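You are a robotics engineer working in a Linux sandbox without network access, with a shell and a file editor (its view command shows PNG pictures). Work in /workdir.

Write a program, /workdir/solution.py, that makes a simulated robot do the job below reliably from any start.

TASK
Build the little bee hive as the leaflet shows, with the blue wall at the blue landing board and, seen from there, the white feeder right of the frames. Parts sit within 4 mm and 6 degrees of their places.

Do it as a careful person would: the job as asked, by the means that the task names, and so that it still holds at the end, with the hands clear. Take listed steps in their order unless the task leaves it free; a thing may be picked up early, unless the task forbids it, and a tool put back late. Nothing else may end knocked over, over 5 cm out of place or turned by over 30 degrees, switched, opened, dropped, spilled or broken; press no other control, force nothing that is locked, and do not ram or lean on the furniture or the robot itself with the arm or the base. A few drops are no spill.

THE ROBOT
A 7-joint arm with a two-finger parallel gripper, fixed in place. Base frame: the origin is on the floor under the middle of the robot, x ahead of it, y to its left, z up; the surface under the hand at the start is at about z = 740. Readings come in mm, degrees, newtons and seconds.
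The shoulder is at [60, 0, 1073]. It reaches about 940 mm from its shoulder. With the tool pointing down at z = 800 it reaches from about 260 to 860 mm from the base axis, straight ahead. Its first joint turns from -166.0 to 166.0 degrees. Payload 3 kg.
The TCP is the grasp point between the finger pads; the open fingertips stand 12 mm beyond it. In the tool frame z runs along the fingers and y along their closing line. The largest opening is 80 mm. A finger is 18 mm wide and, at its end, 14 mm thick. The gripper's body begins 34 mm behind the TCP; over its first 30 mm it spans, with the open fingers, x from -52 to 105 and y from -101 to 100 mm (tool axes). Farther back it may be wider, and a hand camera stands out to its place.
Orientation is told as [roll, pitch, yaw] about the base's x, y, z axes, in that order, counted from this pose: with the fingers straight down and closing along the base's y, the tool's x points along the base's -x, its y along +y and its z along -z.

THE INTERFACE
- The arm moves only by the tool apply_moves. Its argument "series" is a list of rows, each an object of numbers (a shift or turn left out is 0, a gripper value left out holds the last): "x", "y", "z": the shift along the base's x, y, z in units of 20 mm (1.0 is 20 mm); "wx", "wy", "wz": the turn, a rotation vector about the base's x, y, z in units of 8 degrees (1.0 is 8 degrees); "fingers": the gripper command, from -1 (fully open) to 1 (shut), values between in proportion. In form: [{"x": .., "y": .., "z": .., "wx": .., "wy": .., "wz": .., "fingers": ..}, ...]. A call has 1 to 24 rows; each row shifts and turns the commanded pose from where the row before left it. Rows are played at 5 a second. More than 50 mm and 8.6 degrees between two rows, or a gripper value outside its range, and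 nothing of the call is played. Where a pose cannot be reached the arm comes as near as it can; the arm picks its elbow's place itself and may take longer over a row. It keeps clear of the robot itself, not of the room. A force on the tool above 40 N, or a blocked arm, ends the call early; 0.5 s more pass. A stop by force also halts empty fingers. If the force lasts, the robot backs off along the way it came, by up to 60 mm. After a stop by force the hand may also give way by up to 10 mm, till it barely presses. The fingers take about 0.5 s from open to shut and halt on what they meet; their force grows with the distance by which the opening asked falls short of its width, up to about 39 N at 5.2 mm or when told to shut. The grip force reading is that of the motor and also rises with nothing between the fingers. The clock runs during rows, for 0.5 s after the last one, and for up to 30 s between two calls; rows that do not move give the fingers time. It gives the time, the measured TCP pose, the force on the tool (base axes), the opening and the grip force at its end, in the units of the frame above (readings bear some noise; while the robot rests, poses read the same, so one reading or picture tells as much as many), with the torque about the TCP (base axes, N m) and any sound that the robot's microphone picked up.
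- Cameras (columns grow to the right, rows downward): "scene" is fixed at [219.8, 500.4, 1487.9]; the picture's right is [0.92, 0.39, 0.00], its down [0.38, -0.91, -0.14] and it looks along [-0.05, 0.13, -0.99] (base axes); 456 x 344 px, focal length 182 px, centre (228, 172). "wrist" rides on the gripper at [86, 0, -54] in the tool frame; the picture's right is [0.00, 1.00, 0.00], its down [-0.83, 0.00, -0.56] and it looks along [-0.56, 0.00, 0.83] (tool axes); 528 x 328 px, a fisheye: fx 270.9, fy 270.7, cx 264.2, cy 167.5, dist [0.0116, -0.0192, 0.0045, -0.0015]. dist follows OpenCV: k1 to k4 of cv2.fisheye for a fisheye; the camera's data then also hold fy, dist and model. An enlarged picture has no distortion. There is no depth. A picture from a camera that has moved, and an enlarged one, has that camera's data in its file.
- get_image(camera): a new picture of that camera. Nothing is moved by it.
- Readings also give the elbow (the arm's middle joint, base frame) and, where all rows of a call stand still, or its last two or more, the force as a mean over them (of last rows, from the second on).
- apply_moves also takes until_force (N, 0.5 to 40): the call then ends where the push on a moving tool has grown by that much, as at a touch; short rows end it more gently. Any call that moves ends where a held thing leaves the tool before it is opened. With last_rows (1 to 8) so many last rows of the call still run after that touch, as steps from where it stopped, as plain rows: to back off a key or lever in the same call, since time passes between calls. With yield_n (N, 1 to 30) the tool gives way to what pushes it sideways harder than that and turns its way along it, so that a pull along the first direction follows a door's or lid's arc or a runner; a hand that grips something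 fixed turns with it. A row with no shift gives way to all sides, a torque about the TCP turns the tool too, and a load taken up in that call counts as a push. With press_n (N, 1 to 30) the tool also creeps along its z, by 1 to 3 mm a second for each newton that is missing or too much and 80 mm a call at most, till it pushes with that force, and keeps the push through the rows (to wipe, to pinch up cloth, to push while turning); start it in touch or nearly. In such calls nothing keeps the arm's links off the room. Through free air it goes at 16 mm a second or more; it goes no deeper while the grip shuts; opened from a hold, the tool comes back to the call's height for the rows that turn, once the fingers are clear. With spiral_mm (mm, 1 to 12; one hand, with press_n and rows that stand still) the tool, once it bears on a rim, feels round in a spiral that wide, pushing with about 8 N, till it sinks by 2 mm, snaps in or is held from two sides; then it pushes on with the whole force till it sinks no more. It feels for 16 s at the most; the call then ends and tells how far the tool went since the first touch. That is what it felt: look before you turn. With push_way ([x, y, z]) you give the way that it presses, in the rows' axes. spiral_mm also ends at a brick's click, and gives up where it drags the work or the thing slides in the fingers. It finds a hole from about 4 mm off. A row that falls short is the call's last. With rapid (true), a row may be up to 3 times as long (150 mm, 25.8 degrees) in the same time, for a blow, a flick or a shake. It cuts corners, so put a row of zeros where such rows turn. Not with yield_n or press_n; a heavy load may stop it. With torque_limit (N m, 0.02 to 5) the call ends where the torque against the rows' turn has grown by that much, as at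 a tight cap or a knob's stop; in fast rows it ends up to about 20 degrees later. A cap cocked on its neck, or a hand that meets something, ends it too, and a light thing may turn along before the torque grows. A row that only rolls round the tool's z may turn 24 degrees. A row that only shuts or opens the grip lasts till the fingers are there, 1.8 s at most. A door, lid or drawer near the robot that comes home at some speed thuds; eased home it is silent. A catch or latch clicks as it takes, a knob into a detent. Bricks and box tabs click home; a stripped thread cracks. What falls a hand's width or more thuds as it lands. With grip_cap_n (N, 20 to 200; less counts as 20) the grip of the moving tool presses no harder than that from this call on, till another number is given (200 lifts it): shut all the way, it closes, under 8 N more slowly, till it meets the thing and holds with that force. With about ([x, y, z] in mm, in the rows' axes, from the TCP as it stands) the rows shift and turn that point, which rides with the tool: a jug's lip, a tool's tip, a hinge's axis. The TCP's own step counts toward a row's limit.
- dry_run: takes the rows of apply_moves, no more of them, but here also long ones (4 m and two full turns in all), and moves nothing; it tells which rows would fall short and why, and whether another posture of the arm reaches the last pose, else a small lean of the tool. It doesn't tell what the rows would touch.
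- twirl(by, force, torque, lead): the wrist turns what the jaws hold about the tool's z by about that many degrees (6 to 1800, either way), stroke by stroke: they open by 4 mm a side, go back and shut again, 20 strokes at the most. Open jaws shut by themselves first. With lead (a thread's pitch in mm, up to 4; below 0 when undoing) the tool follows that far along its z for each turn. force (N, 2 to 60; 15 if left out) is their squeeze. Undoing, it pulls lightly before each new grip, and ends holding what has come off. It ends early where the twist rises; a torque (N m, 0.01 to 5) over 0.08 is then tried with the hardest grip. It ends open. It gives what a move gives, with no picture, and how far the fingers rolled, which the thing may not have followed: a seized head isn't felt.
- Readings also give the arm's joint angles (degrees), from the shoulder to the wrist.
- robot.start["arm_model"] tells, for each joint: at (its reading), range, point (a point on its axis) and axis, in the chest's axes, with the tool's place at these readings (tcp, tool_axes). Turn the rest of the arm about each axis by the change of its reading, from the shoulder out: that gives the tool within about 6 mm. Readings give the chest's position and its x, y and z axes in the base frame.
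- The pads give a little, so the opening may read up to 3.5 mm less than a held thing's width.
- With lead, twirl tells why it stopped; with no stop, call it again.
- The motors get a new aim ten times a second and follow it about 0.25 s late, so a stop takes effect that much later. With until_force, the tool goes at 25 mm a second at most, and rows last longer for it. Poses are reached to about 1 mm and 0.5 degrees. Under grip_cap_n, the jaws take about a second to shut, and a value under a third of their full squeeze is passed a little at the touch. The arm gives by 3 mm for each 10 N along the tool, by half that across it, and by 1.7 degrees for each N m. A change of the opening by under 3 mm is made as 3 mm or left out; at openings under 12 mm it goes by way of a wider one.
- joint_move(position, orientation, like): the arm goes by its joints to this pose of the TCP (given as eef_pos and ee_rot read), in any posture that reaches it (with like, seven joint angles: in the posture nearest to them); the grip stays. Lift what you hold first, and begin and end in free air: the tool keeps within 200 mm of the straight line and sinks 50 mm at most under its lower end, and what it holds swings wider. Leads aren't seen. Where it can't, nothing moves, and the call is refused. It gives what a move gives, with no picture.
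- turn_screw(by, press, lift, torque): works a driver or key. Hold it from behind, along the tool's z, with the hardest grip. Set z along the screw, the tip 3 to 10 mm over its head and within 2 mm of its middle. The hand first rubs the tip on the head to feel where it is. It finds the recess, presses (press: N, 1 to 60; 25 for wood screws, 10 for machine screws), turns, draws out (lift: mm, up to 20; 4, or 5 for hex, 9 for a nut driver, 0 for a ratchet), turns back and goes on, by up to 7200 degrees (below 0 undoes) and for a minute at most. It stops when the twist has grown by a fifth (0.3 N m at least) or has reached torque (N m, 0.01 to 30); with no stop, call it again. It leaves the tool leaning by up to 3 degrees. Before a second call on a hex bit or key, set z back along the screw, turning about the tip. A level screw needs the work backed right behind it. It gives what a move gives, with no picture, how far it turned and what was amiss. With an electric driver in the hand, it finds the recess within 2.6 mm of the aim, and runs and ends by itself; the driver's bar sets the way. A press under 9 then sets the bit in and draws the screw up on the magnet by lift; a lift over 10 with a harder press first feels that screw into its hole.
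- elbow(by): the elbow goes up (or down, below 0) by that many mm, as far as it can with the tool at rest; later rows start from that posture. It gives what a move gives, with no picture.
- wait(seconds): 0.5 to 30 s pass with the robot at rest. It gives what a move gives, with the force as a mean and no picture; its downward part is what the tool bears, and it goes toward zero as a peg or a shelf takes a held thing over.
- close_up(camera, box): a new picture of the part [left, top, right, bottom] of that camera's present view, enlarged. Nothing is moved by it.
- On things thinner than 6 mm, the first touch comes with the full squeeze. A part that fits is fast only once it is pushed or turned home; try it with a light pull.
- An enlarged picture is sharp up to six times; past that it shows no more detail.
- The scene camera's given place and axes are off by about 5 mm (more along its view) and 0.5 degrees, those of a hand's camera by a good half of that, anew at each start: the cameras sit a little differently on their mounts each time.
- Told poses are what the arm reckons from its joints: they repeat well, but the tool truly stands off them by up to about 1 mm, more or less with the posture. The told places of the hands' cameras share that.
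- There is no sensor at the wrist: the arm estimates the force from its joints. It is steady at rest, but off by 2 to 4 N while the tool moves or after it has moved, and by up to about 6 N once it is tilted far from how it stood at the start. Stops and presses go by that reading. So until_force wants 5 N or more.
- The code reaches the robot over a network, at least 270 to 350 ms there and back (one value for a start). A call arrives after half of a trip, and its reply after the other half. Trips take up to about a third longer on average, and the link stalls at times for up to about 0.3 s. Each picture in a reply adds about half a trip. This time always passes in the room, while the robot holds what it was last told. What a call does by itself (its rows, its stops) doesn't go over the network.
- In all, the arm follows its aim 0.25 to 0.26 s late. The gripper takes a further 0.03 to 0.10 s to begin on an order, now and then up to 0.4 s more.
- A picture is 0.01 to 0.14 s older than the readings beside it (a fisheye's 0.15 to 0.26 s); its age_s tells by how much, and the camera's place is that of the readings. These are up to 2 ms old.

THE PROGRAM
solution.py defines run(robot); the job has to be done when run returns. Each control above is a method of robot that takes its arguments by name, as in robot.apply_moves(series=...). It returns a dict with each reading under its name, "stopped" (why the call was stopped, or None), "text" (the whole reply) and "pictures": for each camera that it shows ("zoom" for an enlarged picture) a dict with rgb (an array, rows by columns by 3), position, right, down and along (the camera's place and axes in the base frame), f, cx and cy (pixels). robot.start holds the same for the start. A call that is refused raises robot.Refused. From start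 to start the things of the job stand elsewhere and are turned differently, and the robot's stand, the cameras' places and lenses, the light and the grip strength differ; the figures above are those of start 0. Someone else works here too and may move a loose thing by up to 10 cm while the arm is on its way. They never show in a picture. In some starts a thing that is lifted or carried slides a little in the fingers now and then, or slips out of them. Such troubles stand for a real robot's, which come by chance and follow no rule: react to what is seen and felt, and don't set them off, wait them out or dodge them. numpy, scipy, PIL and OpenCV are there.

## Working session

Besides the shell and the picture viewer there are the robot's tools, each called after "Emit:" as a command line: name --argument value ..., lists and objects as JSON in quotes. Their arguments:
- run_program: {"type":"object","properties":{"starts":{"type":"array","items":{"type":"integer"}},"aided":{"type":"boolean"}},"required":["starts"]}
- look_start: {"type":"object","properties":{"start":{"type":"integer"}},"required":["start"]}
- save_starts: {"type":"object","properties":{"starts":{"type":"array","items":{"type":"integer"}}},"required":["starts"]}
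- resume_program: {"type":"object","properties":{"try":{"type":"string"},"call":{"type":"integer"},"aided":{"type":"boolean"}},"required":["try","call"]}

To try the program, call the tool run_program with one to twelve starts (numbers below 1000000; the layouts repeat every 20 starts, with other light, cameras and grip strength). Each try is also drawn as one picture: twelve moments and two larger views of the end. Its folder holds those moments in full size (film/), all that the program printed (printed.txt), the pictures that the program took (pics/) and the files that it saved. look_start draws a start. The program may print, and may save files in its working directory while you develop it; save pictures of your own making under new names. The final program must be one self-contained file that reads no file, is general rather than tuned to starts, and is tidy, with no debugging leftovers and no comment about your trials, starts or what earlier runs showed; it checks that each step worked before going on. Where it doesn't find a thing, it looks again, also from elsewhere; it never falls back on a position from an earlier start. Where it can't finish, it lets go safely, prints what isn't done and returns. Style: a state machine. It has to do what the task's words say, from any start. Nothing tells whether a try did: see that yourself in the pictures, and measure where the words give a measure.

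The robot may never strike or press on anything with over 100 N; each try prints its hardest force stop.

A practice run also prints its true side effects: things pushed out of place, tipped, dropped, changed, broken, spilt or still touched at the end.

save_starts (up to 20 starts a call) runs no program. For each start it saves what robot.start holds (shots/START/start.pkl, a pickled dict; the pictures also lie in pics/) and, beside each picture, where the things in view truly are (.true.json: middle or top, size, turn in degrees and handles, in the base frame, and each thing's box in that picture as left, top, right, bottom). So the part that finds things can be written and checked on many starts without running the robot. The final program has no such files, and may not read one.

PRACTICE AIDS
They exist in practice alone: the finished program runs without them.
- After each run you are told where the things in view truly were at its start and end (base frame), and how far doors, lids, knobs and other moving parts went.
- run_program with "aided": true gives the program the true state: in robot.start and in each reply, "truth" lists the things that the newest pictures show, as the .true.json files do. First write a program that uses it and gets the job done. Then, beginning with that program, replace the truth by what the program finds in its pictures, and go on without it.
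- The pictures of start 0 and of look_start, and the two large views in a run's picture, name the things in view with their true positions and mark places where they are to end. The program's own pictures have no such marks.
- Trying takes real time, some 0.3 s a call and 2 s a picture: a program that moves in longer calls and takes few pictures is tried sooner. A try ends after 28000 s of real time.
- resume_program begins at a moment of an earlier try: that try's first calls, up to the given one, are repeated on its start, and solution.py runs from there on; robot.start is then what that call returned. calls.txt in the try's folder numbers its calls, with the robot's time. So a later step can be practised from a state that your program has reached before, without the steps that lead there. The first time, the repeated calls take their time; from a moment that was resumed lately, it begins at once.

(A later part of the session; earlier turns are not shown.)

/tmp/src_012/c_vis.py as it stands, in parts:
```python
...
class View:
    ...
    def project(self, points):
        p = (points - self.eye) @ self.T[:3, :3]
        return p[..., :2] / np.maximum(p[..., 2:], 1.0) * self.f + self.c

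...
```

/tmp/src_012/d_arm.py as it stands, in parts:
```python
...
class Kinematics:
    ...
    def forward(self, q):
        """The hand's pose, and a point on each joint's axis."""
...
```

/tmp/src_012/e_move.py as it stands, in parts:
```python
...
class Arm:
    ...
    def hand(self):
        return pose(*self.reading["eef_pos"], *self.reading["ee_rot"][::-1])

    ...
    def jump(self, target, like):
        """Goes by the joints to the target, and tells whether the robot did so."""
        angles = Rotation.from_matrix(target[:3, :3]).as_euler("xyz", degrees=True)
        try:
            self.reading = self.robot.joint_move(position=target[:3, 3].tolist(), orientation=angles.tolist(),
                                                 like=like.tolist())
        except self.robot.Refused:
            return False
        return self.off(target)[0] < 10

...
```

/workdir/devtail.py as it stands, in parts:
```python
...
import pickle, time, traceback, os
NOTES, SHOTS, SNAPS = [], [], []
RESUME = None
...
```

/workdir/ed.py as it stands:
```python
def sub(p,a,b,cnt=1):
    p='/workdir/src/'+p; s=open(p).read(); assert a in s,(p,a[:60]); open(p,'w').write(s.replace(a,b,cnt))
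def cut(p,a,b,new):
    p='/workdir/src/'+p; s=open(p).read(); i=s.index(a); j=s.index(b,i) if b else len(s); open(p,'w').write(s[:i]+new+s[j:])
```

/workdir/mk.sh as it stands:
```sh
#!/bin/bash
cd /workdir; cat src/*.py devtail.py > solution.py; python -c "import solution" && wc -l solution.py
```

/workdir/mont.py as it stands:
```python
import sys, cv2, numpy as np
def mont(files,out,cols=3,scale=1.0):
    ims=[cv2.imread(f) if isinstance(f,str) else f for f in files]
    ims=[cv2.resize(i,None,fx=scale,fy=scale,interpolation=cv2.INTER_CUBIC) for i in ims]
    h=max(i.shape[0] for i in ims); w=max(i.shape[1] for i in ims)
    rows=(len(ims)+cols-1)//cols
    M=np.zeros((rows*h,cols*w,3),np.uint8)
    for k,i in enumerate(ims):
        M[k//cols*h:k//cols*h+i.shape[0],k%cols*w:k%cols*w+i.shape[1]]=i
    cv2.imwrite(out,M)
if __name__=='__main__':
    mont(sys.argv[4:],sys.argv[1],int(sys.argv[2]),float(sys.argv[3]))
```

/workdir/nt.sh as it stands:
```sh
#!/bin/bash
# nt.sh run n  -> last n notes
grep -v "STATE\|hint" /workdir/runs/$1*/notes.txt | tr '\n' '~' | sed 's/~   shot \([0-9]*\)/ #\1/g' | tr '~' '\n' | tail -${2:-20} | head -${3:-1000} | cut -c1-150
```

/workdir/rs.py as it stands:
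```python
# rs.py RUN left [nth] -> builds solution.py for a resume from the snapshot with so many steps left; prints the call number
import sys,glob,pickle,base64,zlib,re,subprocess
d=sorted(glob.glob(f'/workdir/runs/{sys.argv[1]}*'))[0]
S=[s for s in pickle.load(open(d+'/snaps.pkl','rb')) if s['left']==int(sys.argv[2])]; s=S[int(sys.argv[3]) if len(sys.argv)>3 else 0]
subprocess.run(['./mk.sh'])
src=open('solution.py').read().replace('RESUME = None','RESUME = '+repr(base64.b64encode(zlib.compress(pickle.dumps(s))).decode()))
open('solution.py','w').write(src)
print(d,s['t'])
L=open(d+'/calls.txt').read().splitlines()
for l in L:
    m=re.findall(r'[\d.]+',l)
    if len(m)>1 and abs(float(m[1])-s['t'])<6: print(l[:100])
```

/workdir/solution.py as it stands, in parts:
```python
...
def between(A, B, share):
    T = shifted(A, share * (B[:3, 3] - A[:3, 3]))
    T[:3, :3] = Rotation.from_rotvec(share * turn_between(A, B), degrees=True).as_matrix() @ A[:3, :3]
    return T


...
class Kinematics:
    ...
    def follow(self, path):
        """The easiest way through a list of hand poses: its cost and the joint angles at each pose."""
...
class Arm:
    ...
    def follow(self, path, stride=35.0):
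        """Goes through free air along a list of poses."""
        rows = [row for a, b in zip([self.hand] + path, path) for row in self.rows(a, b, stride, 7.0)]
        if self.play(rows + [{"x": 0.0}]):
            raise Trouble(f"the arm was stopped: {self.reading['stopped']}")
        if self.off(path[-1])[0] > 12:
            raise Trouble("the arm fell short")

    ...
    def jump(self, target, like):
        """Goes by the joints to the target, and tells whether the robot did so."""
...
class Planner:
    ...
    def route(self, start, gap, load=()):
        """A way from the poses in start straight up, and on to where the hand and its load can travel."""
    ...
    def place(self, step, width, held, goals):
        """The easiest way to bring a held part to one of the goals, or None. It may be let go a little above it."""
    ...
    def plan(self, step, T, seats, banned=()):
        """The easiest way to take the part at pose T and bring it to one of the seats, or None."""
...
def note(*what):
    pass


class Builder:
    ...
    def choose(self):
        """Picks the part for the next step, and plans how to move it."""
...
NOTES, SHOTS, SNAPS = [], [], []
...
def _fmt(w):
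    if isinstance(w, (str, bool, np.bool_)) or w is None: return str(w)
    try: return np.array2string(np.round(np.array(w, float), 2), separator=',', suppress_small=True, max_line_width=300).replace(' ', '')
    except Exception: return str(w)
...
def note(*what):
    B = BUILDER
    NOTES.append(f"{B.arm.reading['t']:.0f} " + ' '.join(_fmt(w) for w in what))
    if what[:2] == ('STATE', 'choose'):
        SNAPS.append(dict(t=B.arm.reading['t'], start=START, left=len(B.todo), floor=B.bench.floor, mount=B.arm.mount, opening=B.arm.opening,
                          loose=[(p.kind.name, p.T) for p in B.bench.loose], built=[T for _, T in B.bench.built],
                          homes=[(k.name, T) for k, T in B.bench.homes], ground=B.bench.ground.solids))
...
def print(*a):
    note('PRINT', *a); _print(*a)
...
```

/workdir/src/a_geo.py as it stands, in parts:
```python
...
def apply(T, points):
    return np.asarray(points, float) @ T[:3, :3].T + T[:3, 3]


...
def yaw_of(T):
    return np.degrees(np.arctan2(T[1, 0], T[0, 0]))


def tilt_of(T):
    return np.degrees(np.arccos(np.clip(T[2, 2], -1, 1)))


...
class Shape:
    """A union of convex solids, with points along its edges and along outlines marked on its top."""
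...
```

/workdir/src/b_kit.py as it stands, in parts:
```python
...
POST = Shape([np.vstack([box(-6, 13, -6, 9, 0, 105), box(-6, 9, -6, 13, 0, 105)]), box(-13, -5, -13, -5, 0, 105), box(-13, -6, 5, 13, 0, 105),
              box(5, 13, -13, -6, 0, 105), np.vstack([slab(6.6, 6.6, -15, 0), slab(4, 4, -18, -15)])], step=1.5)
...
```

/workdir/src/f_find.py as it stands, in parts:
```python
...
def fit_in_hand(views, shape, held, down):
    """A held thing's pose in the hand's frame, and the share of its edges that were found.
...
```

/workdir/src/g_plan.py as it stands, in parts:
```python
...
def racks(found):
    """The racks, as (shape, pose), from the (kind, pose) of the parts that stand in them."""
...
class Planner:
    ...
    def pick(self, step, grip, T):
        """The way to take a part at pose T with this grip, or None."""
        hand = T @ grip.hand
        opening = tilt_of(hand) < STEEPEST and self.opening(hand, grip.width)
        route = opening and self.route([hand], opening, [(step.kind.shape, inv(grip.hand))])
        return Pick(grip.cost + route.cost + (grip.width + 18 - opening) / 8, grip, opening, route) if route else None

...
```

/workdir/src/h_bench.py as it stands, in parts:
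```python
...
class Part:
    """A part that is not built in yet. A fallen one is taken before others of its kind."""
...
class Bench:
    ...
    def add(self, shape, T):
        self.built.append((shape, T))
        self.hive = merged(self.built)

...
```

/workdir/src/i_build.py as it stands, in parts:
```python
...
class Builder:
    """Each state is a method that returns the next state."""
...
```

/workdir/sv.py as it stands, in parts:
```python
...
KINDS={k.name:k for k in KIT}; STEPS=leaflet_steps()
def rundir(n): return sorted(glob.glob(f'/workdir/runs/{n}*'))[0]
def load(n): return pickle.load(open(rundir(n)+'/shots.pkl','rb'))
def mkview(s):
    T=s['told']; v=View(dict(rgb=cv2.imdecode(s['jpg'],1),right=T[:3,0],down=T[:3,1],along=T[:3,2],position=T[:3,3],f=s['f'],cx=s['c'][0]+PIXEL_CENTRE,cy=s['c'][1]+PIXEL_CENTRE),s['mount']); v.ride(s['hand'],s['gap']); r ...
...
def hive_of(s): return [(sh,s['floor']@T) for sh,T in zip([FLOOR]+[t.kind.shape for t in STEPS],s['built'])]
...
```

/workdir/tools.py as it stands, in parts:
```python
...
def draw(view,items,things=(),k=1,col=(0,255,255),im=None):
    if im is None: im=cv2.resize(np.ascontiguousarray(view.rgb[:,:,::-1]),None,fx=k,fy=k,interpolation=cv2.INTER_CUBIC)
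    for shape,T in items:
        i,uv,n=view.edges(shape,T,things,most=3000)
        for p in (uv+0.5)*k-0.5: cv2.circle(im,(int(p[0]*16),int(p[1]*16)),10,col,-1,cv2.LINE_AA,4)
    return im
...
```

```bash
cd /workdir && ./nt.sh 014_start23 200 60; ls runs/014_start23*; cat tools.py | head -60
```

```text
1 floor 0.8 [440.54,-330.61] #0 #1 #2 #3 #4 #5 #6
27 cal 0.54 [-1.43,-0.48,11.92] 0.96 [0.91,0.91,0.81,0.82] [443.37,-331.76] -87.37 #7 #8
38 examined roof 0.86 [611.84,-668.4,740.] 88.55 #9 #10
49 examined crown board 0.84 [387.68,-627.37,740.] 77.84 #11 #12
57 examined blue wall 0.77 [421.48,-69.81,746.] 90.07
57 examined notched wall 0.79 [375.67,-69.55,746.] 90.02 #13
68 PRINT post: the arm found no way there
70 floor 0.8 [440.42,-330.78] #14 #15 #16 #17 #18 #19 #20
96 cal 0.9 [-1.58,-0.65,11.82] 0.94 [0.79,0.91,0.81,0.81] [443.34,-331.66] -87.36 #21 #22 #23 #24 #25 #26 #27 #28 #29
133 examined crown board 0.05 [-106.31,-834.73,740.] 90.01 #30 #31 #32 #33 #34 #35 #36 #37 #38 #39 #40 #41 #42
198 examined notched wall 0.13 [587.66,-74.05,746.] 3.9 #43
206 PRINT post: the arm found no way there #44 #45
215 floor 0.1 [498.53,-46.95] #46
218 floor 0.78 [443.53,-331.51] #47 #48 #49 #50 #51 #52 #53
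245 cal 0.91 [-1.24,-0.88,11.93] 0.94 [0.8,0.91,0.81,0.82] [443.44,-331.6] -87.35 #54 #55 #56 #57 #58 #59 #60
274 examined crown board 0.08 [-13.72,-845.92,740.] 91.64 #61 #62
282 examined crown board 0.06 [-13.08,-849.01,740.] 90.11 #63 #64 #65 #66 #67 #68 #69 #70
330 examined notched wall 0.14 [515.65,-171.23,746.] 1.95 #71 #72
340 examined notched wall 0.21 [557.59,-269.71,746.] 89.9 #73
348 PRINT post: the arm found no way there #74 #75 #76
361 floor 0.78 [443.92,-331.83] #77 #78 #79 #80 #81 #82 #83
389 cal 0.91 [-1.57,-0.7,11.8] 0.95 [0.88,0.91,0.81,0.82] [443.46,-331.67] -87.34 #84 #85 #86 #87 #88 #89 #90
419 examined crown board 0.06 [-13.08,-849.,740.] 90.11 #91 #92
428 examined crown board 0.08 [-13.33,-848.12,740.] 90.12 #93 #94 #95 #96 #97 #98 #99 #100
474 examined notched wall 0.19 [557.54,-268.88,746.] 89.92 #101 #102
484 examined notched wall 0.18 [557.78,-271.58,746.] 90.04 #103
492 PRINT post: the arm found no way there #104 #105
502 floor 0.1 [495.15,-51.87] #106
505 floor 0.77 [443.88,-331.54] #107 #108 #109 #110 #111 #112 #113
531 cal 0.91 [-1.17,-0.34,11.85] 0.93 [0.81,0.91,0.81,0.82] [443.34,-331.58] -87.34 #114 #115 #116 #117 #118 #119 #120
560 examined crown board 0.05 [-107.04,-836.27,740.] 90.06 #121 #122
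569 examined crown board 0.08 [-12.42,-849.29,740.] 90.17 #123 #124 #125 #126 #127 #128 #129 #130
623 examined notched wall 0.21 [557.73,-267.53,746.] 89.9 #131 #132
634 examined notched wall 0.25 [557.8,-267.85,746.] 89.92 #133
642 PRINT post: the arm found no way there #134 #135
651 floor 0.11 [497.28,-47.59] #136
654 floor 0.77 [443.54,-332.4] #137 #138 #139 #140 #141 #142 #143
680 cal 0.91 [-1.2,-0.73,11.98] 0.94 [0.82,0.91,0.81,0.82] [443.49,-331.68] -87.35 #144 #145 #146 #147 #148 #149 #150
711 examined crown board 0.09 [-12.43,-847.34,740.] 90.19 #151 #152
720 examined crown board 0.07 [-12.39,-841.6,740.] 90.17 #153 #154 #155 #156 #157 #158 #159 #160 #161 #162 #163
787 examined notched wall 0.17 [590.41,-75.42,746.] -0. #164 #165
797 examined notched wall 0.12 [587.7,-75.85,746.] 2.72 #166
805 PRINT post: the arm found no way there
807 PRINT Not done: post, post, post, post, notched wall, end wall, end wall, blue wall, entrance block, frame, frame, frame, frame, feeder, crown boa
calls.txt
film
film.png
notes.txt
pics
printed.txt
shots.pkl
snaps.pkl
solution.py
import pickle,glob,json,sys
for f in sorted(glob.glob('/workdir/src/[a-i]_*.py')): exec(compile(open(f).read(),f,'exec'))
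from mont import mont
def draw(view,items,things=(),k=1,col=(0,255,255),im=None):
    if im is None: im=cv2.resize(np.ascontiguousarray(view.rgb[:,:,::-1]),None,fx=k,fy=k,interpolation=cv2.INTER_CUBIC)
    for shape,T in items:
        i,uv,n=view.edges(shape,T,things,most=3000)
        for p in (uv+0.5)*k-0.5: cv2.circle(im,(int(p[0]*16),int(p[1]*16)),10,col,-1,cv2.LINE_AA,4)
    return im
def ortho(view,T,x0,x1,y0,y1,res):
    X,Y=np.meshgrid(np.arange(x0,x1,res),np.arange(y1,y0,-res))
    uv=view.project(apply(T,np.dstack([X,Y,0*X])))
    return cv2.remap(np.ascontiguousarray(view.rgb[:,:,::-1]),uv.astype(np.float32),None,cv2.INTER_CUBIC)
def grid(im,x0,x1,y0,y1,res,st=10):
    for x in np.arange(np.ceil(x0/st)*st,x1,st):
        u=int(round((x-x0)/res)); cv2.line(im,(u,0),(u,6),(0,255,255)); cv2.putText(im,str(int(x)),(u-8,18),0,0.35,(0,255,255))
        for y in np.arange(np.ceil(y0/st)*st,y1,st): cv2.circle(im,(u,int(round((y1-y)/res))),1,(255,255,0),-1)
    for y in np.arange(np.ceil(y0/st)*st,y1,st):
        v=int(round((y1-y)/res)); cv2.line(im,(0,v),(6,v),(0,255,255)); cv2.putText(im,str(int(y)),(8,v+4),0,0.35,(0,255,255))
    return im
def mount(x):
    M=np.eye(4); M[:3,:3]=Rotation.from_rotvec(x[3:6],degrees=True).as_matrix(); M[:3,3]=x[:3]; return M
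np.set_printoptions(suppress=True,precision=2,linewidth=200)
def og(v,T,x0,x1,y0,y1,res,st=10,label=''):
    im=grid(ortho(v,T,x0,x1,y0,y1,res),x0,x1,y0,y1,res,st); cv2.putText(im,label,(40,im.shape[0]-8),0,0.5,(255,255,255)); return im
def tri(obs):
    A=np.zeros((3,3));b=np.zeros(3)
    for v,uv in obs:
        d=unit(v.T[:3,:3]@np.r_[(np.array(uv)-v.c)/v.f,1]); Pm=np.eye(3)-np.outer(d,d); A+=Pm; b+=Pm@v.eye
    return np.linalg.solve(A,b)
```

```bash
cd /workdir && python - <<'E'
from ed import *
sub('e_move.py','''        except self.robot.Refused:
            return False
''','''        except self.robot.Refused as refusal:
            note("refused", str(refusal), self.hand[:3, 3], self.joints, target[:3, 3], angles, like)
            return False
''')
E
python rs.py 014_start21 2; cat >> solution.py <<'E'
def experiment(B):
    s=B.choose
    for k in range(4): s=s()
    print(B.plan.place.route.path[-1][:3,3], B.plan.place.route.joints, B.arm.joints)
    try: s()
    except Trouble as t: print(t)
    print(NOTES[-2])
E
```

```text
1858 solution.py
/workdir/runs/014_start21 950.0
531 946.6 s joint_move
532 947.0 s close_up
533 950.0 s joint_move
534 950.3 s close_up
```

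Emit:
resume_program --try "014_start21" --call 534

```text
start 21: the program ran to its end; ended at 962 s after 4 calls; force stops 0; side effects: none; picture: runs/015_start21/film.png
truly, at the start (base frame, mm): hive floor board middle [415.0, -302.0, 752.0], turned -88.0 degrees; corner post middle [593.0, -210.0, 807.0], turned -90.0 degrees; corner post middle [593.0, -270.0, 807.0], turned 0.0 degrees; corner post middle [593.0, -330.0, 807.0], turned -90.0 degrees; corner post middle [593.0, -390.0, 807.0], turned 0.0 degrees; end wall middle [284.0, -20.0, 798.0], turned -90.0 degrees; end wall middle [330.0, -20.0, 798.0], turned -90.0 degrees; notched wall middle [376.0, -20.0, 798.0], turned -90.0 degrees; entrance wall middle [422.0, -20.0, 798.0], turned -90.0 degrees; comb frame middle [553.0, 84.0, 796.0], turned -90.0 degrees; comb frame middle [553.0, 37.0, 796.0], turned -90.0 degrees; comb frame middle [553.0, -10.0, 796.0], turned -90.0 degrees; comb frame middle [553.0, -57.0, 796.0], turned -90.0 degrees; syrup feeder middle [553.0, -104.0, 798.0], turned -90.0 degrees; entrance block middle [268.0, -378.0, 752.0], turned -131.0 degrees; crown board middle [368.0, -623.0, 751.0], turned -87.0 degrees
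truly, at the end (base frame, mm): hive floor board middle [415.0, -302.0, 752.0], turned -88.0 degrees; corner post middle [367.0, -404.0, 807.0], turned -178.0 degrees; corner post middle [499.0, -399.0, 807.0], turned -88.0 degrees; corner post middle [361.0, -203.0, 807.0], turned 92.0 degrees; end wall middle [433.0, -401.0, 816.0], turned 2.0 degrees; entrance wall middle [364.0, -303.0, 816.0], turned 92.0 degrees; comb frame middle [427.0, -229.0, 823.0], turned -88.0 degrees; entrance block middle [359.0, -303.0, 776.0], turned -89.0 degrees; crown board middle [430.0, -302.0, 880.0], turned -88.0 degrees; cork bung middle [326.0, -134.0, 755.0], turned -141.0 degrees; hive roof middle [578.0, -629.0, 785.0], turned -88.0 degrees
Traceback (most recent call last):
  File "solution.py", line 1855, in run
    try: BUILDER.run()
         ~~~~~~~~~~~^^
  File "solution.py", line 1850, in <lambda>
    if 'experiment' in globals(): B.run = lambda: experiment(B)
                                                  ~~~~~~~~~~^^^
  File "solution.py", line 1861, in experiment
    for k in range(4): s=s()
                         ~^^
  File "solution.py", line 1515, in approach
    way = self.still_there()
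  File "solution.py", line 1492, in still_there
    view = self.arm.shoot(apply(part.T, part.kind.shape.centre) + ring(part.kind.shape.radius + 20, 0, 8))
  File "solution.py", line 1825, in _shoot2
    name=[n for n in NOTES if 'STATE' in n][-1].split()[-1], left=len(B.todo), floor=B.bench.floor, held=B.held, kind=B.part and B.part.kind.name,
         ~~~~~~~~~~~~~~~~~~~~~~~~~~~~~~~~~~^^^^
IndexError: list index out of range

t=961 cpu=5 shots=0
```

```bash
cd /workdir && sed -i "s/^NOTES, SHOTS, SNAPS = \[\], \[\], \[\]/NOTES, SHOTS, SNAPS = ['0 STATE start'], [], []/" devtail.py solution.py && grep -n "^NOTES" solution.py
```

```text
1806:NOTES, SHOTS, SNAPS = ['0 STATE start'], [], []
```

Emit:
resume_program --try "014_start21" --call 534

```text
start 21: the program ran to its end; ended at 987 s after 17 calls; force stops 0; side effects: mh bung is still touched; picture: runs/016_start21/film.png
truly, at the start (base frame, mm): hive floor board middle [415.0, -302.0, 752.0], turned -88.0 degrees; corner post middle [593.0, -210.0, 807.0], turned -90.0 degrees; corner post middle [593.0, -270.0, 807.0], turned 0.0 degrees; corner post middle [593.0, -330.0, 807.0], turned -90.0 degrees; corner post middle [593.0, -390.0, 807.0], turned 0.0 degrees; end wall middle [284.0, -20.0, 798.0], turned -90.0 degrees; end wall middle [330.0, -20.0, 798.0], turned -90.0 degrees; notched wall middle [376.0, -20.0, 798.0], turned -90.0 degrees; entrance wall middle [422.0, -20.0, 798.0], turned -90.0 degrees; comb frame middle [553.0, 84.0, 796.0], turned -90.0 degrees; comb frame middle [553.0, 37.0, 796.0], turned -90.0 degrees; comb frame middle [553.0, -10.0, 796.0], turned -90.0 degrees; comb frame middle [553.0, -57.0, 796.0], turned -90.0 degrees; syrup feeder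 middle [553.0, -104.0, 798.0], turned -90.0 degrees; entrance block middle [268.0, -378.0, 752.0], turned -131.0 degrees; crown board middle [368.0, -623.0, 751.0], turned -87.0 degrees
truly, at the end (base frame, mm): hive floor board middle [415.0, -302.0, 752.0], turned -88.0 degrees; corner post middle [367.0, -404.0, 807.0], turned -178.0 degrees; corner post middle [499.0, -399.0, 807.0], turned -88.0 degrees; corner post middle [361.0, -203.0, 807.0], turned 92.0 degrees; end wall middle [433.0, -401.0, 816.0], turned 2.0 degrees; comb frame middle [432.0, -337.0, 823.0], turned -88.0 degrees; comb frame middle [431.0, -301.0, 823.0], turned 92.0 degrees; crown board middle [430.0, -302.0, 880.0], turned -88.0 degrees; cork bung middle [430.0, -302.0, 950.0], turned 41.0 degrees; hive roof middle [578.0, -629.0, 785.0], turned -88.0 degrees; leaflet middle [818.0, -294.0, 873.0], turned -91.0 degrees
[ 430.14515045 -302.1965275   995.00106814] [-3.86924021e+01 -6.12824665e+00 -5.26507550e-01  1.37840057e+02
 -7.69508973e-02  4.82973021e+01  4.90000000e+01] [  -1.7  -26.   -26.6  157.3  -15.4   47.5 -105.4]
975 gap False 30.3 [0.25,0.22] [4.6,-0.5,-2.2]
t=987 cpu=6 shots=2
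```

```bash
cd /workdir && python rs.py 014_start21 2 >/dev/null; cat >> solution.py <<'E'
def experiment(B):
    B.choose(); arm=B.arm
    route=B.plan.place.route
    print(_fmt(arm.hand[:3,3]), _fmt(arm.joints), _fmt(route.path[-1][:3,3]), _fmt(route.joints))
    print(arm.jump(route.path[-1], route.joints)); print(NOTES[-2])
    for k in (0.5,):
        T=between(arm.hand, route.path[-1], k); c,q=B.kinematics.follow([T]); print(c,_fmt(q))
        print(arm.jump(T,q[0]),arm.reading['text']); print(NOTES[-2])
    print(arm.jump(route.path[-1], route.joints)); print(NOTES[-2])
E
```

```text
(no output)
```

Emit:
resume_program --try "014_start21" --call 548

```text
start 21: the program ran to its end; ended at 987 s after 3 calls; force stops 0; side effects: mh bung is still touched; picture: runs/017_start21/film.png
truly, at the start (base frame, mm): hive floor board middle [415.0, -302.0, 752.0], turned -88.0 degrees; corner post middle [593.0, -210.0, 807.0], turned -90.0 degrees; corner post middle [593.0, -270.0, 807.0], turned 0.0 degrees; corner post middle [593.0, -330.0, 807.0], turned -90.0 degrees; corner post middle [593.0, -390.0, 807.0], turned 0.0 degrees; end wall middle [284.0, -20.0, 798.0], turned -90.0 degrees; end wall middle [330.0, -20.0, 798.0], turned -90.0 degrees; notched wall middle [376.0, -20.0, 798.0], turned -90.0 degrees; entrance wall middle [422.0, -20.0, 798.0], turned -90.0 degrees; comb frame middle [553.0, 84.0, 796.0], turned -90.0 degrees; comb frame middle [553.0, 37.0, 796.0], turned -90.0 degrees; comb frame middle [553.0, -10.0, 796.0], turned -90.0 degrees; comb frame middle [553.0, -57.0, 796.0], turned -90.0 degrees; syrup feeder middle [553.0, -104.0, 798.0], turned -90.0 degrees; entrance block middle [268.0, -378.0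, 752.0], turned -131.0 degrees; crown board middle [368.0, -623.0, 751.0], turned -87.0 degrees
truly, at the end (base frame, mm): hive floor board middle [415.0, -302.0, 752.0], turned -88.0 degrees; corner post middle [367.0, -404.0, 807.0], turned -178.0 degrees; corner post middle [499.0, -399.0, 807.0], turned -88.0 degrees; end wall middle [433.0, -401.0, 816.0], turned 2.0 degrees; comb frame middle [432.0, -337.0, 823.0], turned -88.0 degrees; comb frame middle [431.0, -301.0, 823.0], turned 92.0 degrees; crown board middle [430.0, -302.0, 880.0], turned -88.0 degrees; cork bung middle [389.0, -167.0, 966.0], turned -140.0 degrees; hive roof middle [578.0, -629.0, 785.0], turned -88.0 degrees
[389.3,-167.9,981.] [110.4,31.9,-135.4,156.4,28.2,51.2,-138.5] [430.15,-302.2,995.] [-38.69,-6.13,-0.53,137.84,-0.08,48.3,49.]
False
981 refused it found no way there; nothing moved [389.3,-167.9,981.] [110.4,31.9,-135.4,156.4,28.2,51.2,-138.5] [430.15,-302.2,995.] [0.,-0.,-88.17] [-38.69,-6.13,-0.53,137.84,-0.08,48.3,49.]
4.979350662293579e-05 [[-34.38,-14.91,0.49,148.37,0.11,46.7,-35.]]
False t: 980.6
eef_pos: [389.3, -167.9, 981.0]
ee_rot: [0.2, 0.1, 90.2]
ft_force: [2.1, -2.4, -0.6]
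torque: [0.43, 0.39, -0.07]
finger_gap: 30.3
finger_force: 38.0
joint angles: [110.4, 31.9, -135.4, 156.4, 28.2, 51.2, -138.5]
elbow: [74.1, 130.0, 1371.9]
joints allow a turn about the tool's z of: [290.0, -80.0]
chest position: [0.0, -0.0, 1072.9]
chest axes: [[1.0, 0.0, 0.0], [0.0, 1.0, 0.0], [0.0, 0.0, 1.0]]
981 refused it found no way there; nothing moved [389.3,-167.9,981.] [110.4,31.9,-135.4,156.4,28.2,51.2,-138.5] [409.72,-235.05,988.] [0.05,0.15,1.02] [-34.38,-14.91,0.49,148.37,0.11,46.7,-35.]
False
981 refused it found no way there; nothing moved [389.3,-167.9,981.] [110.4,31.9,-135.4,156.4,28.2,51.2,-138.5] [430.15,-302.2,995.] [0.,-0.,-88.17] [-38.69,-6.13,-0.53,137.84,-0.08,48.3,49.]
t=981 cpu=5 shots=0
```

```bash
cd /workdir && cat > snap.py <<'E'
from sv import *
def snap(run,left,nth=0):
    s=[s for s in pickle.load(open(rundir(run)+'/snaps.pkl','rb')) if s['left']==left][nth]
    class R: start=s['start']; Refused=KeyError
    B=Builder(R()); B.arm.mount,B.arm.opening,B.bench.floor=s['mount'],s['opening'],s['floor']
    for T in s['built'][1:]: B.bench.add(B.todo.pop(0).kind.shape,T)
    B.bench.loose=[Part(KINDS[n],T) for n,T in s['loose']]
    B.bench.homes=[(KINDS[n],T) for n,T in s.get('homes',s['loose'])]; B.bench.racks=racks(B.bench.homes); B.bench.ground=Shape(s['ground'],step=500)
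    return B
E
cat > t29.py <<'E'
from snap import *
B=snap('014_start21',2); B.choose(); p=B.plan
print(p.pick.cost,p.pick.route.cost,p.pick.route.joints,[T[:3,3] for T in p.pick.route.path],yaw_of(p.pick.route.path[0]), p.place.route.joints)
K=B.kinematics
c,q=K.follow(p.pick.route.path); print(c,q)
print(K.low,K.high)
E
python t29.py; grep -n "plan plug\|refused" runs/016*/notes.txt
```

```text
3.39169805724499 3.39169805724499 [ 39.16 -54.23 -65.78 153.35 -52.9   68.1  -77.  ] [array([ 325.64, -135.09,  770.  ]), array([ 325.64, -135.09,  936.  ]), array([ 389.8 , -167.72,  981.  ])] 90.00000694516177 [-38.69  -6.13  -0.53 137.84  -0.08  48.3   49.  ]
3.294031886092627 [[ -26.98   12.08    0.02  170.78    0.04   -2.85 -117.  ]
 [   5.3   -39.09  -40.37  170.69  -34.26   46.52  -93.  ]
 [   6.36  -28.23  -35.    156.97  -21.15   48.77 -101.  ]]
[-164.  -99. -164.    6. -164.  -33. -209.] [164.  99. 164. 174. 164. 179. 119.]
2:950 plan plug build 3.39 0. [0.,0.,30.] 0. 0.
```

```bash
cd /workdir && cat > t29.py <<'E'
from snap import *
B=snap('014_start21',2); K=B.kinematics
a=np.array([110.4,31.9,-135.4,156.4,28.2,51.2,-138.5])
for b in ([-38.69,-6.13,-0.53,137.84,-0.08,48.3,49.],[-34.38,-14.91,0.49,148.37,0.11,46.7,-35.]):
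  for k in np.linspace(0,1,9):
    q=a+k*(np.array(b)-a); T,p=K.forward(q); print(q,T[:3,3],round(tilt_of(T)))
E
python t29.py; grep -B3 -A1 "no way" runs/014_start23*/notes.txt | head -8;  grep -n "" runs/014_start23*/calls.txt | sed -n 22,36p; grep -B12 -A12 "no way" runs/014_start25*/notes.txt | cut -c1-150 | head -70
```

```text
[ 110.4   31.9 -135.4  156.4   28.2   51.2 -138.5] [ 389.48 -167.65  980.72] 0
[  91.76   27.15 -118.54  154.08   24.66   50.84 -115.06] [ 373.32 -192.23  935.98] 9
[  73.13   22.39 -101.68  151.76   21.13   50.48  -91.62] [ 360.15 -204.84  896.22] 16
[ 54.49  17.64 -84.82 149.44  17.59  50.11 -68.19] [ 356.14 -208.87  867.89] 20
[ 35.86  12.88 -67.97 147.12  14.06  49.75 -44.75] [ 364.32 -211.35  856.39] 21
[ 17.22   8.13 -51.11 144.8   10.53  49.39 -21.31] [ 382.57 -219.94  864.95] 19
[ -1.42   3.38 -34.25 142.48   6.99  49.02   2.12] [ 404.31 -239.22  893.72] 14
[-20.05  -1.38 -17.39 140.16   3.46  48.66  25.56] [ 421.79 -268.44  939.34] 8
[-38.69  -6.13  -0.53 137.84  -0.08  48.3   49.  ] [ 430.14 -302.19  995.01] 0
[ 110.4   31.9 -135.4  156.4   28.2   51.2 -138.5] [ 389.48 -167.65  980.72] 0
[  92.3    26.05 -118.41  155.4    24.69   50.64 -125.56] [ 364.92 -184.11  924.59] 10
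[  74.21   20.2  -101.43  154.39   21.18   50.08 -112.62] [ 344.8  -185.3   879.33] 18
[ 56.11  14.35 -84.44 153.39  17.67  49.51 -99.69] [ 337.17 -176.67  850.87] 22
[ 38.01   8.49 -67.45 152.38  14.15  48.95 -86.75] [ 344.87 -167.69  843.04] 24
[ 19.91   2.64 -50.47 151.38  10.64  48.39 -73.81] [ 364.1 -167.5  856.8] 22
[  1.81  -3.21 -33.48 150.38   7.13  47.83 -60.88] [ 386.46 -180.58  889.77] 17
[-16.28  -9.06 -16.5  149.37   3.62  47.26 -47.94] [ 403.25 -205.16  936.31] 9
[-34.38 -14.91   0.49 148.37   0.11  46.7  -35.  ] [ 409.72 -235.06  988.02] 0
57 examined notched wall 0.79 [375.67,-69.55,746.] 90.02
57 hint end wall 0.67 [330.29,-69.93]
   shot 13
68 PRINT post: the arm found no way there
68 STATE recover
--
198 examined notched wall 0.13 [587.66,-74.05,746.] 3.9
198 hint end wall 0.65 [330.19,-69.92]
22:22 45.9 s close_up
23:23 48.9 s joint_move
24:24 49.4 s close_up
25:25 53.5 s joint_move
26:26 54.0 s close_up
27:27 57.1 s joint_move
28:28 57.4 s close_up
29:29 67.6 s joint_move
30:30 68.0 s close_up
31:31 69.7 s apply_moves
32:32 70.1 s get_image
33:33 74.2 s joint_move
34:34 74.6 s close_up
35:35 77.7 s joint_move
36:36 78.2 s close_up
   shot 47
314 held 0.88 [0.99,2.44,-1.61] 1.05
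314 hive 0. 0.93 [-0.24,-0.15] -0.06
   shot 48
317 held 0.89 [0.97,2.59,-1.58] 1.02
317 hive 0. 0.92 [0.26,0.01] 0.09
317 STATE enter
325 entry [0.,2.] True 18. [1.3,2.1,0.7] [-0.07,0.26,0.03]
327 PRINT post: it does not go in
327 STATE recover
327 STATE put_back
329 STATE carry
332 PRINT post: the arm found no way there
332 STATE recover
332 dropped from [410.28,491.08,945.5] rest [319.94,643.22,764.]
332 STATE search
   shot 49
   shot 50
   shot 51
   shot 52
348 seek 0.8 [416.94,490.22,781.9] -31.61 19.
348 hive 0. 0.85 [0.01,0.56] -0.02
348 STATE choose
348 plan post build 0. 0. [0.,0.,92.] 0. 0.
348 STATE approach
```

```bash
cd /workdir && for r in 014_start25 014_start32; do echo == $r; grep "cal \|held\|entry\|plan\|slide\|seat\|hive " runs/$r*/notes.txt | awk '/plan notched/{exit} {print}' | cut -c1-110; done
```

```text
== 014_start25
27 cal 0.54 [-1.76,0.38,7.77] 0.99 [0.9,0.9,0.91,0.9] [354.68,454.92] -1.53
146 plan post build 0. 0. [0.,0.,92.] 0. 0.
174 held 0.67 [0.62,-0.49,-1.85] 1.45
174 hive 0. 0.96 [-0.1,0.79] 0.01
176 held 0.73 [0.58,-0.29,-1.83] 1.48
176 hive 0. 0.96 [-0.01,-0.06] 0.01
185 entry [0.,0.] False 9. [0.4,1.7,0.8] [-0.23,0.17,0.04]
186 slide None 4.5 [0.7,2.1,2.] [0.17,0.28,-0.08]
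189 seat True 0.4 [1.5,0.1,2.5] [0.16,0.26,-0.02]
196 hive 0. 0.95 [0.01,-0.26] -0.04
196 plan post build 0. 0. [0.,0.,92.] 0. 0.
222 held 0.82 [0.67,-0.69,-0.79] 1.29
222 hive 0. 0.95 [0.46,-0.45] 0.02
225 held 0.82 [0.72,-0.64,-0.73] 1.21
225 hive 0. 0.96 [-0.31,0.26] 0.02
234 entry [0.,0.] False 9.5 [0.2,0.1,1.3] [0.16,0.1,0.]
235 slide None 4.5 [1.9,0.5,0.7] [0.07,0.05,-0.05]
238 seat True -0.5 [1.,-0.5,1.4] [0.18,0.14,0.01]
245 hive 0. 0.94 [0.53,-0.29] 0.03
245 plan post build 0. 0. [0.,0.,92.] 0. 0.
276 held 0.89 [0.44,2.61,-1.64] 0.45
276 hive 0. 0.86 [-0.29,-0.13] -0.
280 held 0.89 [0.66,2.77,-1.75] 0.7
280 hive 0. 0.92 [-0.13,-0.15] 0.03
287 entry [0.,0.] True 17.8 [0.7,-0.5,2.3] [0.15,0.23,0.06]
290 held 0.88 [0.78,2.54,-1.65] 0.77
290 hive 0. 0.93 [0.08,-0.03] 0.01
292 held 0.89 [0.81,2.75,-1.64] 0.84
292 hive 0. 0.93 [-0.05,-0.13] -0.01
300 entry [2.,0.] True 17.9 [0.9,0.,1.9] [0.02,0.22,-0.11]
302 held 0.86 [0.91,2.58,-1.68] 0.98
302 hive 0. 0.93 [-0.29,-0.1] -0.
304 held 0.87 [0.93,2.79,-1.64] 0.96
304 hive 0. 0.93 [0.3,0.23] 0.01
312 entry [-2.,0.] True 16.9 [0.5,0.4,0.4] [-0.08,0.21,-0.06]
314 held 0.88 [0.99,2.44,-1.61] 1.05
314 hive 0. 0.93 [-0.24,-0.15] -0.06
317 held 0.89 [0.97,2.59,-1.58] 1.02
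317 hive 0. 0.92 [0.26,0.01] 0.09
325 entry [0.,2.] True 18. [1.3,2.1,0.7] [-0.07,0.26,0.03]
348 hive 0. 0.85 [0.01,0.56] -0.02
348 plan post build 0. 0. [0.,0.,92.] 0. 0.
397 held 0.87 [0.63,2.19,-1.33] 1.14
397 hive 0. 0.89 [0.12,-0.25] 0.03
400 held 0.87 [0.72,2.26,-1.27] 1.04
400 hive 0. 0.86 [-0.28,-0.39] 0.05
408 entry [0.,-2.] False 9.7 [3.1,0.9,4.] [0.22,-0.09,-0.17]
409 slide None 3.9 [4.4,1.6,1.6] [0.18,0.15,-0.11]
412 seat True -0.4 [1.,0.2,3.7] [0.16,0.02,-0.03]
419 hive 0. 0.85 [0.07,0.22] -0.17
435 hive 0. 0.89 [-0.32,0.2] -0.02
435 plan post build 0. 0.42 [0.,0.,92.] 0. 0.
468 held 0.62 [0.02,0.35,-0.] 0.12
468 hive 0. 0.85 [-0.52,-0.04] -0.04
471 held 0.62 [0.06,0.41,-0.] 0.16
471 hive 0. 0.73 [0.13,0.67] -0.01
479 entry [0.,0.] False 8.9 [0.1,1.7,1.2] [0.33,0.11,-0.05]
480 slide None 4.6 [0.6,1.6,-0.2] [0.17,0.14,0.03]
483 seat True -0.5 [0.,1.4,1.1] [0.14,0.06,-0.11]
490 hive 0. 0.83 [0.11,-0.82] 0.09
== 014_start32
24 cal 0.76 [1.64,-3.52,3.58] 0.95 [0.9,0.84,0.76] [327.16,605.61] -0.34
134 plan post build 0.01 0. [0.,0.,92.] 0. 0.
162 held 0.9 [0.58,0.37,-1.] 0.76
162 hive 0. 0.96 [-0.06,0.2] -0.08
165 held 0.89 [0.47,0.34,-1.02] 0.83
165 hive 0. 0.96 [0.07,-0.4] 0.1
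173 entry [0.,0.] False 9.1 [-0.8,2.3,-0.3] [-0.08,-0.2,0.09]
175 slide None 4.6 [-1.1,0.9,-0.2] [-0.1,-0.14,0.14]
177 seat True -0.1 [-1.3,0.3,0.6] [-0.06,-0.18,0.12]
184 hive 0. 0.95 [0.01,0.51] -0.
184 plan post build 0.03 0.05 [0.,0.,92.] 0. 0.
210 held 0.89 [0.62,0.17,-1.24] 0.58
210 hive 0. 0.96 [0.1,-0.85] 0.05
213 held 0.92 [0.85,0.19,-1.25] 0.49
213 hive 0. 0.96 [-0.12,0.36] 0.04
221 entry [0.,0.] False 9.4 [0.1,0.6,-0.7] [-0.31,-0.25,0.05]
222 slide None 4.3 [-1.,1.3,-0.7] [-0.2,-0.3,0.05]
225 seat True -0. [-1.5,1.5,0.1] [-0.26,-0.3,0.11]
232 hive 0. 0.94 [0.12,-0.03] 0.04
232 plan post build 0.39 0. [0.,0.,92.] 0. 0.
261 held 0.66 [0.96,0.74,0.14] 0.63
261 hive 0. 0.91 [0.1,-0.57] -0.22
264 held 0.67 [0.92,0.71,0.09] 0.8
264 hive 0. 0.75 [-0.32,0.73] 0.15
270 entry [0.,0.] True 14.7 [-0.5,-1.,1.] [-0.09,-0.08,-0.02]
272 held 0.66 [1.33,0.37,0.15] 0.94
272 hive 0. 0.74 [-0.01,-0.16] -0.
274 held 0.67 [1.35,0.25,0.16] 1.1
274 hive 0. 0.75 [0.21,0.14] 0.02
282 entry [2.,0.] True 17.7 [-0.8,0.6,0.3] [-0.04,-0.21,0.04]
284 held 0.67 [1.42,0.15,0.15] 1.19
284 hive 0. 0.75 [-0.01,-0.01] -0.03
286 held 0.67 [1.45,0.12,0.17] 1.29
286 hive 0. 0.74 [0.07,0.1] 0.01
294 entry [-2.,0.] True 17.9 [-0.5,0.6,1.9] [-0.12,-0.16,0.]
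296 held 0.67 [1.44,0.09,0.16] 1.42
296 hive 0. 0.75 [-0.06,-0.16] 0.03
298 held 0.67 [1.49,0.04,0.18] 1.53
298 hive 0. 0.76 [-0.12,0.23] -0.02
306 entry [0.,2.] True 15.7 [-1.7,1.7,0.] [-0.03,0.04,0.09]
315 held 0.69 [1.87,-0.3,0.31] 1.55
318 held 0.66 [1.88,-0.23,0.29] 1.55
326 entry [0.,0.] False 9.1 [-0.2,-0.6,1.2] [0.,-0.15,0.03]
327 slide None 3.8 [-0.5,-0.7,1.] [0.06,-0.19,0.02]
330 seat True 0. [-0.9,-0.7,1.3] [0.05,-0.14,0.06]
337 plan post build 0.45 0. [0.,0.,92.] 0. 0.
364 held 0.7 [1.27,0.16,-0.89] 0.93
364 hive 0. 0.92 [0.28,-0.04] -0.01
366 held 0.66 [1.45,0.17,-0.9] 1.04
366 hive 0. 0.73 [0.04,-0.22] 0.06
374 entry [0.,-2.] False 9.3 [1.3,0.2,0.6] [0.13,-0.53,0.15]
376 slide None 4.6 [1.3,-0.9,1.5] [0.03,-0.42,0.05]
378 seat True 0.5 [-0.2,0.5,0.8] [0.02,-0.24,-0.01]
385 hive 0. 0.87 [-0.55,-0.26] -0.14
385 plan post build 0.66 0.03 [0.,0.,92.] 15. 0.
412 held 0.83 [-0.69,0.26,-0.73] 1.06
412 hive 0. 0.9 [-0.53,0.03] -0.14
415 held 0.83 [-0.32,0.23,-0.88] 0.69
415 hive 0. 0.92 [0.23,0.14] -0.01
423 entry [0.,0.] False 9.7 [-1.1,1.4,0.9] [-0.14,-0.21,0.1]
424 slide None 4.5 [-2.3,2.8,1.7] [0.05,-0.07,0.09]
426 seat True 0.4 [-1.,1.,1.8] [-0.03,-0.11,-0.01]
434 hive 0. 0.91 [-0.11,-0.13] 0.09
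```

```bash
cd /workdir && cat > t30.py <<'E'
from sv import *
ims=[]
for run,idx in eval(sys.argv[1]):
    S=load(run)
    al=[i for i,s in enumerate(S) if s['name']=='align' and s['kind']=='post']
    for j in idx:
        i=al[j]; s=S[i]; v=mkview(s)
        looks,share=fit_in_hand([v],POST,s['held'],-v.hand[2,:3])
        d=apply(looks,[0,0,-18])-apply(s['held'],[0,0,-18]); print(run,i,'hand-frame offset',d,share,'held yaw',yaw_of(s['held']),'hand yaw',yaw_of(v.hand),v.rgb.shape,v.f)
        k=4; c=v.project(apply(v.hand@looks,[0,0,10]))
        for over in (0,1):
            it=hive_of(s)+[(POST,v.hand@looks)]
            im=draw(v,it if over else [],it,k); x,y=int(c[0]*k),int(c[1]*k)
            ims.append(im[max(y-260,0):y+300,max(x-200,0):x+200])
mont(ims,'pics/m.png',4,1)
E
python t30.py "[('014_start25',[1,5]),('014_start32',[1,5])]"
```

```text
014_start25 32 hand-frame offset [ 0.78 -0.37 -1.62] 0.6479289940828402 held yaw 0.0 hand yaw 88.77856489225485 (528, 528, 3) 275.1
014_start25 42 hand-frame offset [ 2.83 -0.61 -1.7 ] 0.8925373134328358 held yaw -90.0 hand yaw -1.683926794095061 (528, 528, 3) 275.1
014_start32 29 hand-frame offset [ 0.39  0.29 -1.  ] 0.8849557522123894 held yaw 0.0 hand yaw 89.79262340082772 (528, 528, 3) 275.1
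014_start32 39 hand-frame offset [-0.52 -0.57  0.05] 0.6047430830039525 held yaw -180.0 hand yaw 89.66917365547317 (528, 528, 3) 275.1
```

View /workdir/pics/m.png

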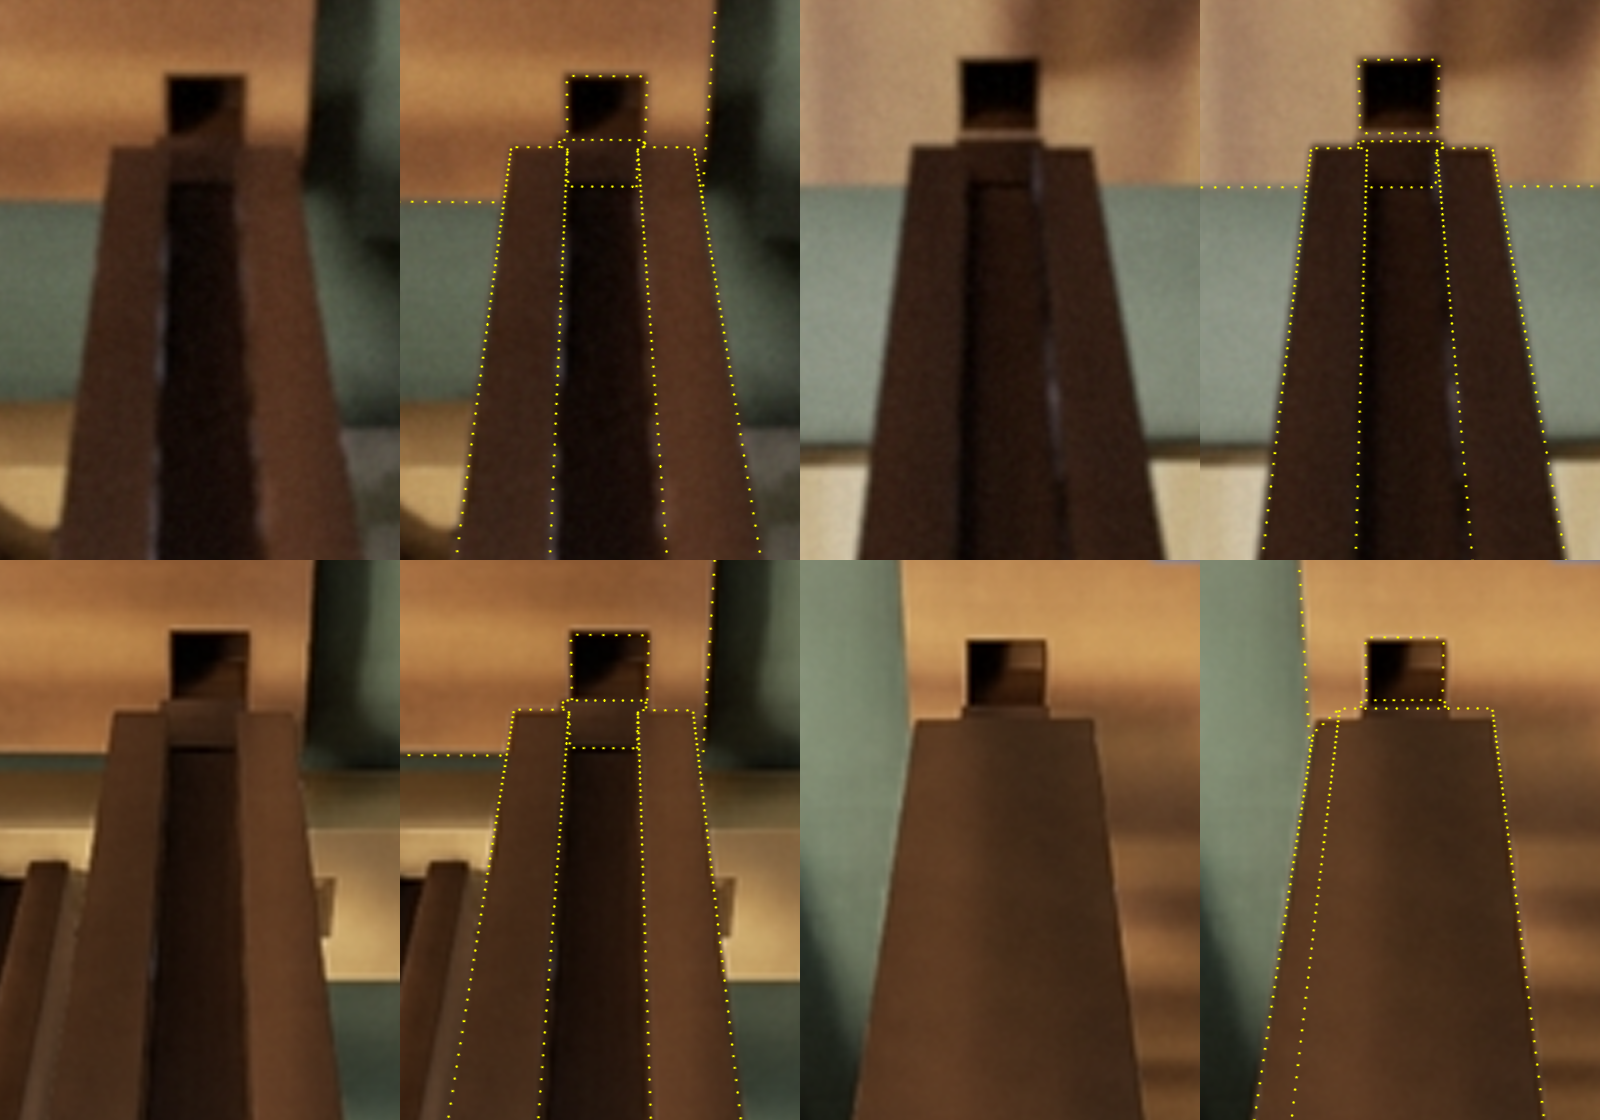

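```bash
cd /workdir && cat > t31.py <<'E'
from sv import *
ims=[]
for run in ('014_start32','014_start21','012_start0'):
    S=load(run)
    idx=[i for i,s in enumerate(S) if s['name'] in('verify',) and s['left']>=15][:4]
    for i in idx:
        s=S[i]; v=mkview(s); T=s['part']
        k=5; c=v.project(apply(T,[0,0,60])); im=draw(v,[],[],k); x,y=int(c[0]*k),int(c[1]*k)
        im=im[max(y-200,0):y+200,max(x-150,0):x+150]
        im=(255*(im/255.)**0.6).astype(np.uint8); ims.append(im)
mont(ims,'pics/m.png',4,1)
E
python t31.py
```

```text
(no output)
```

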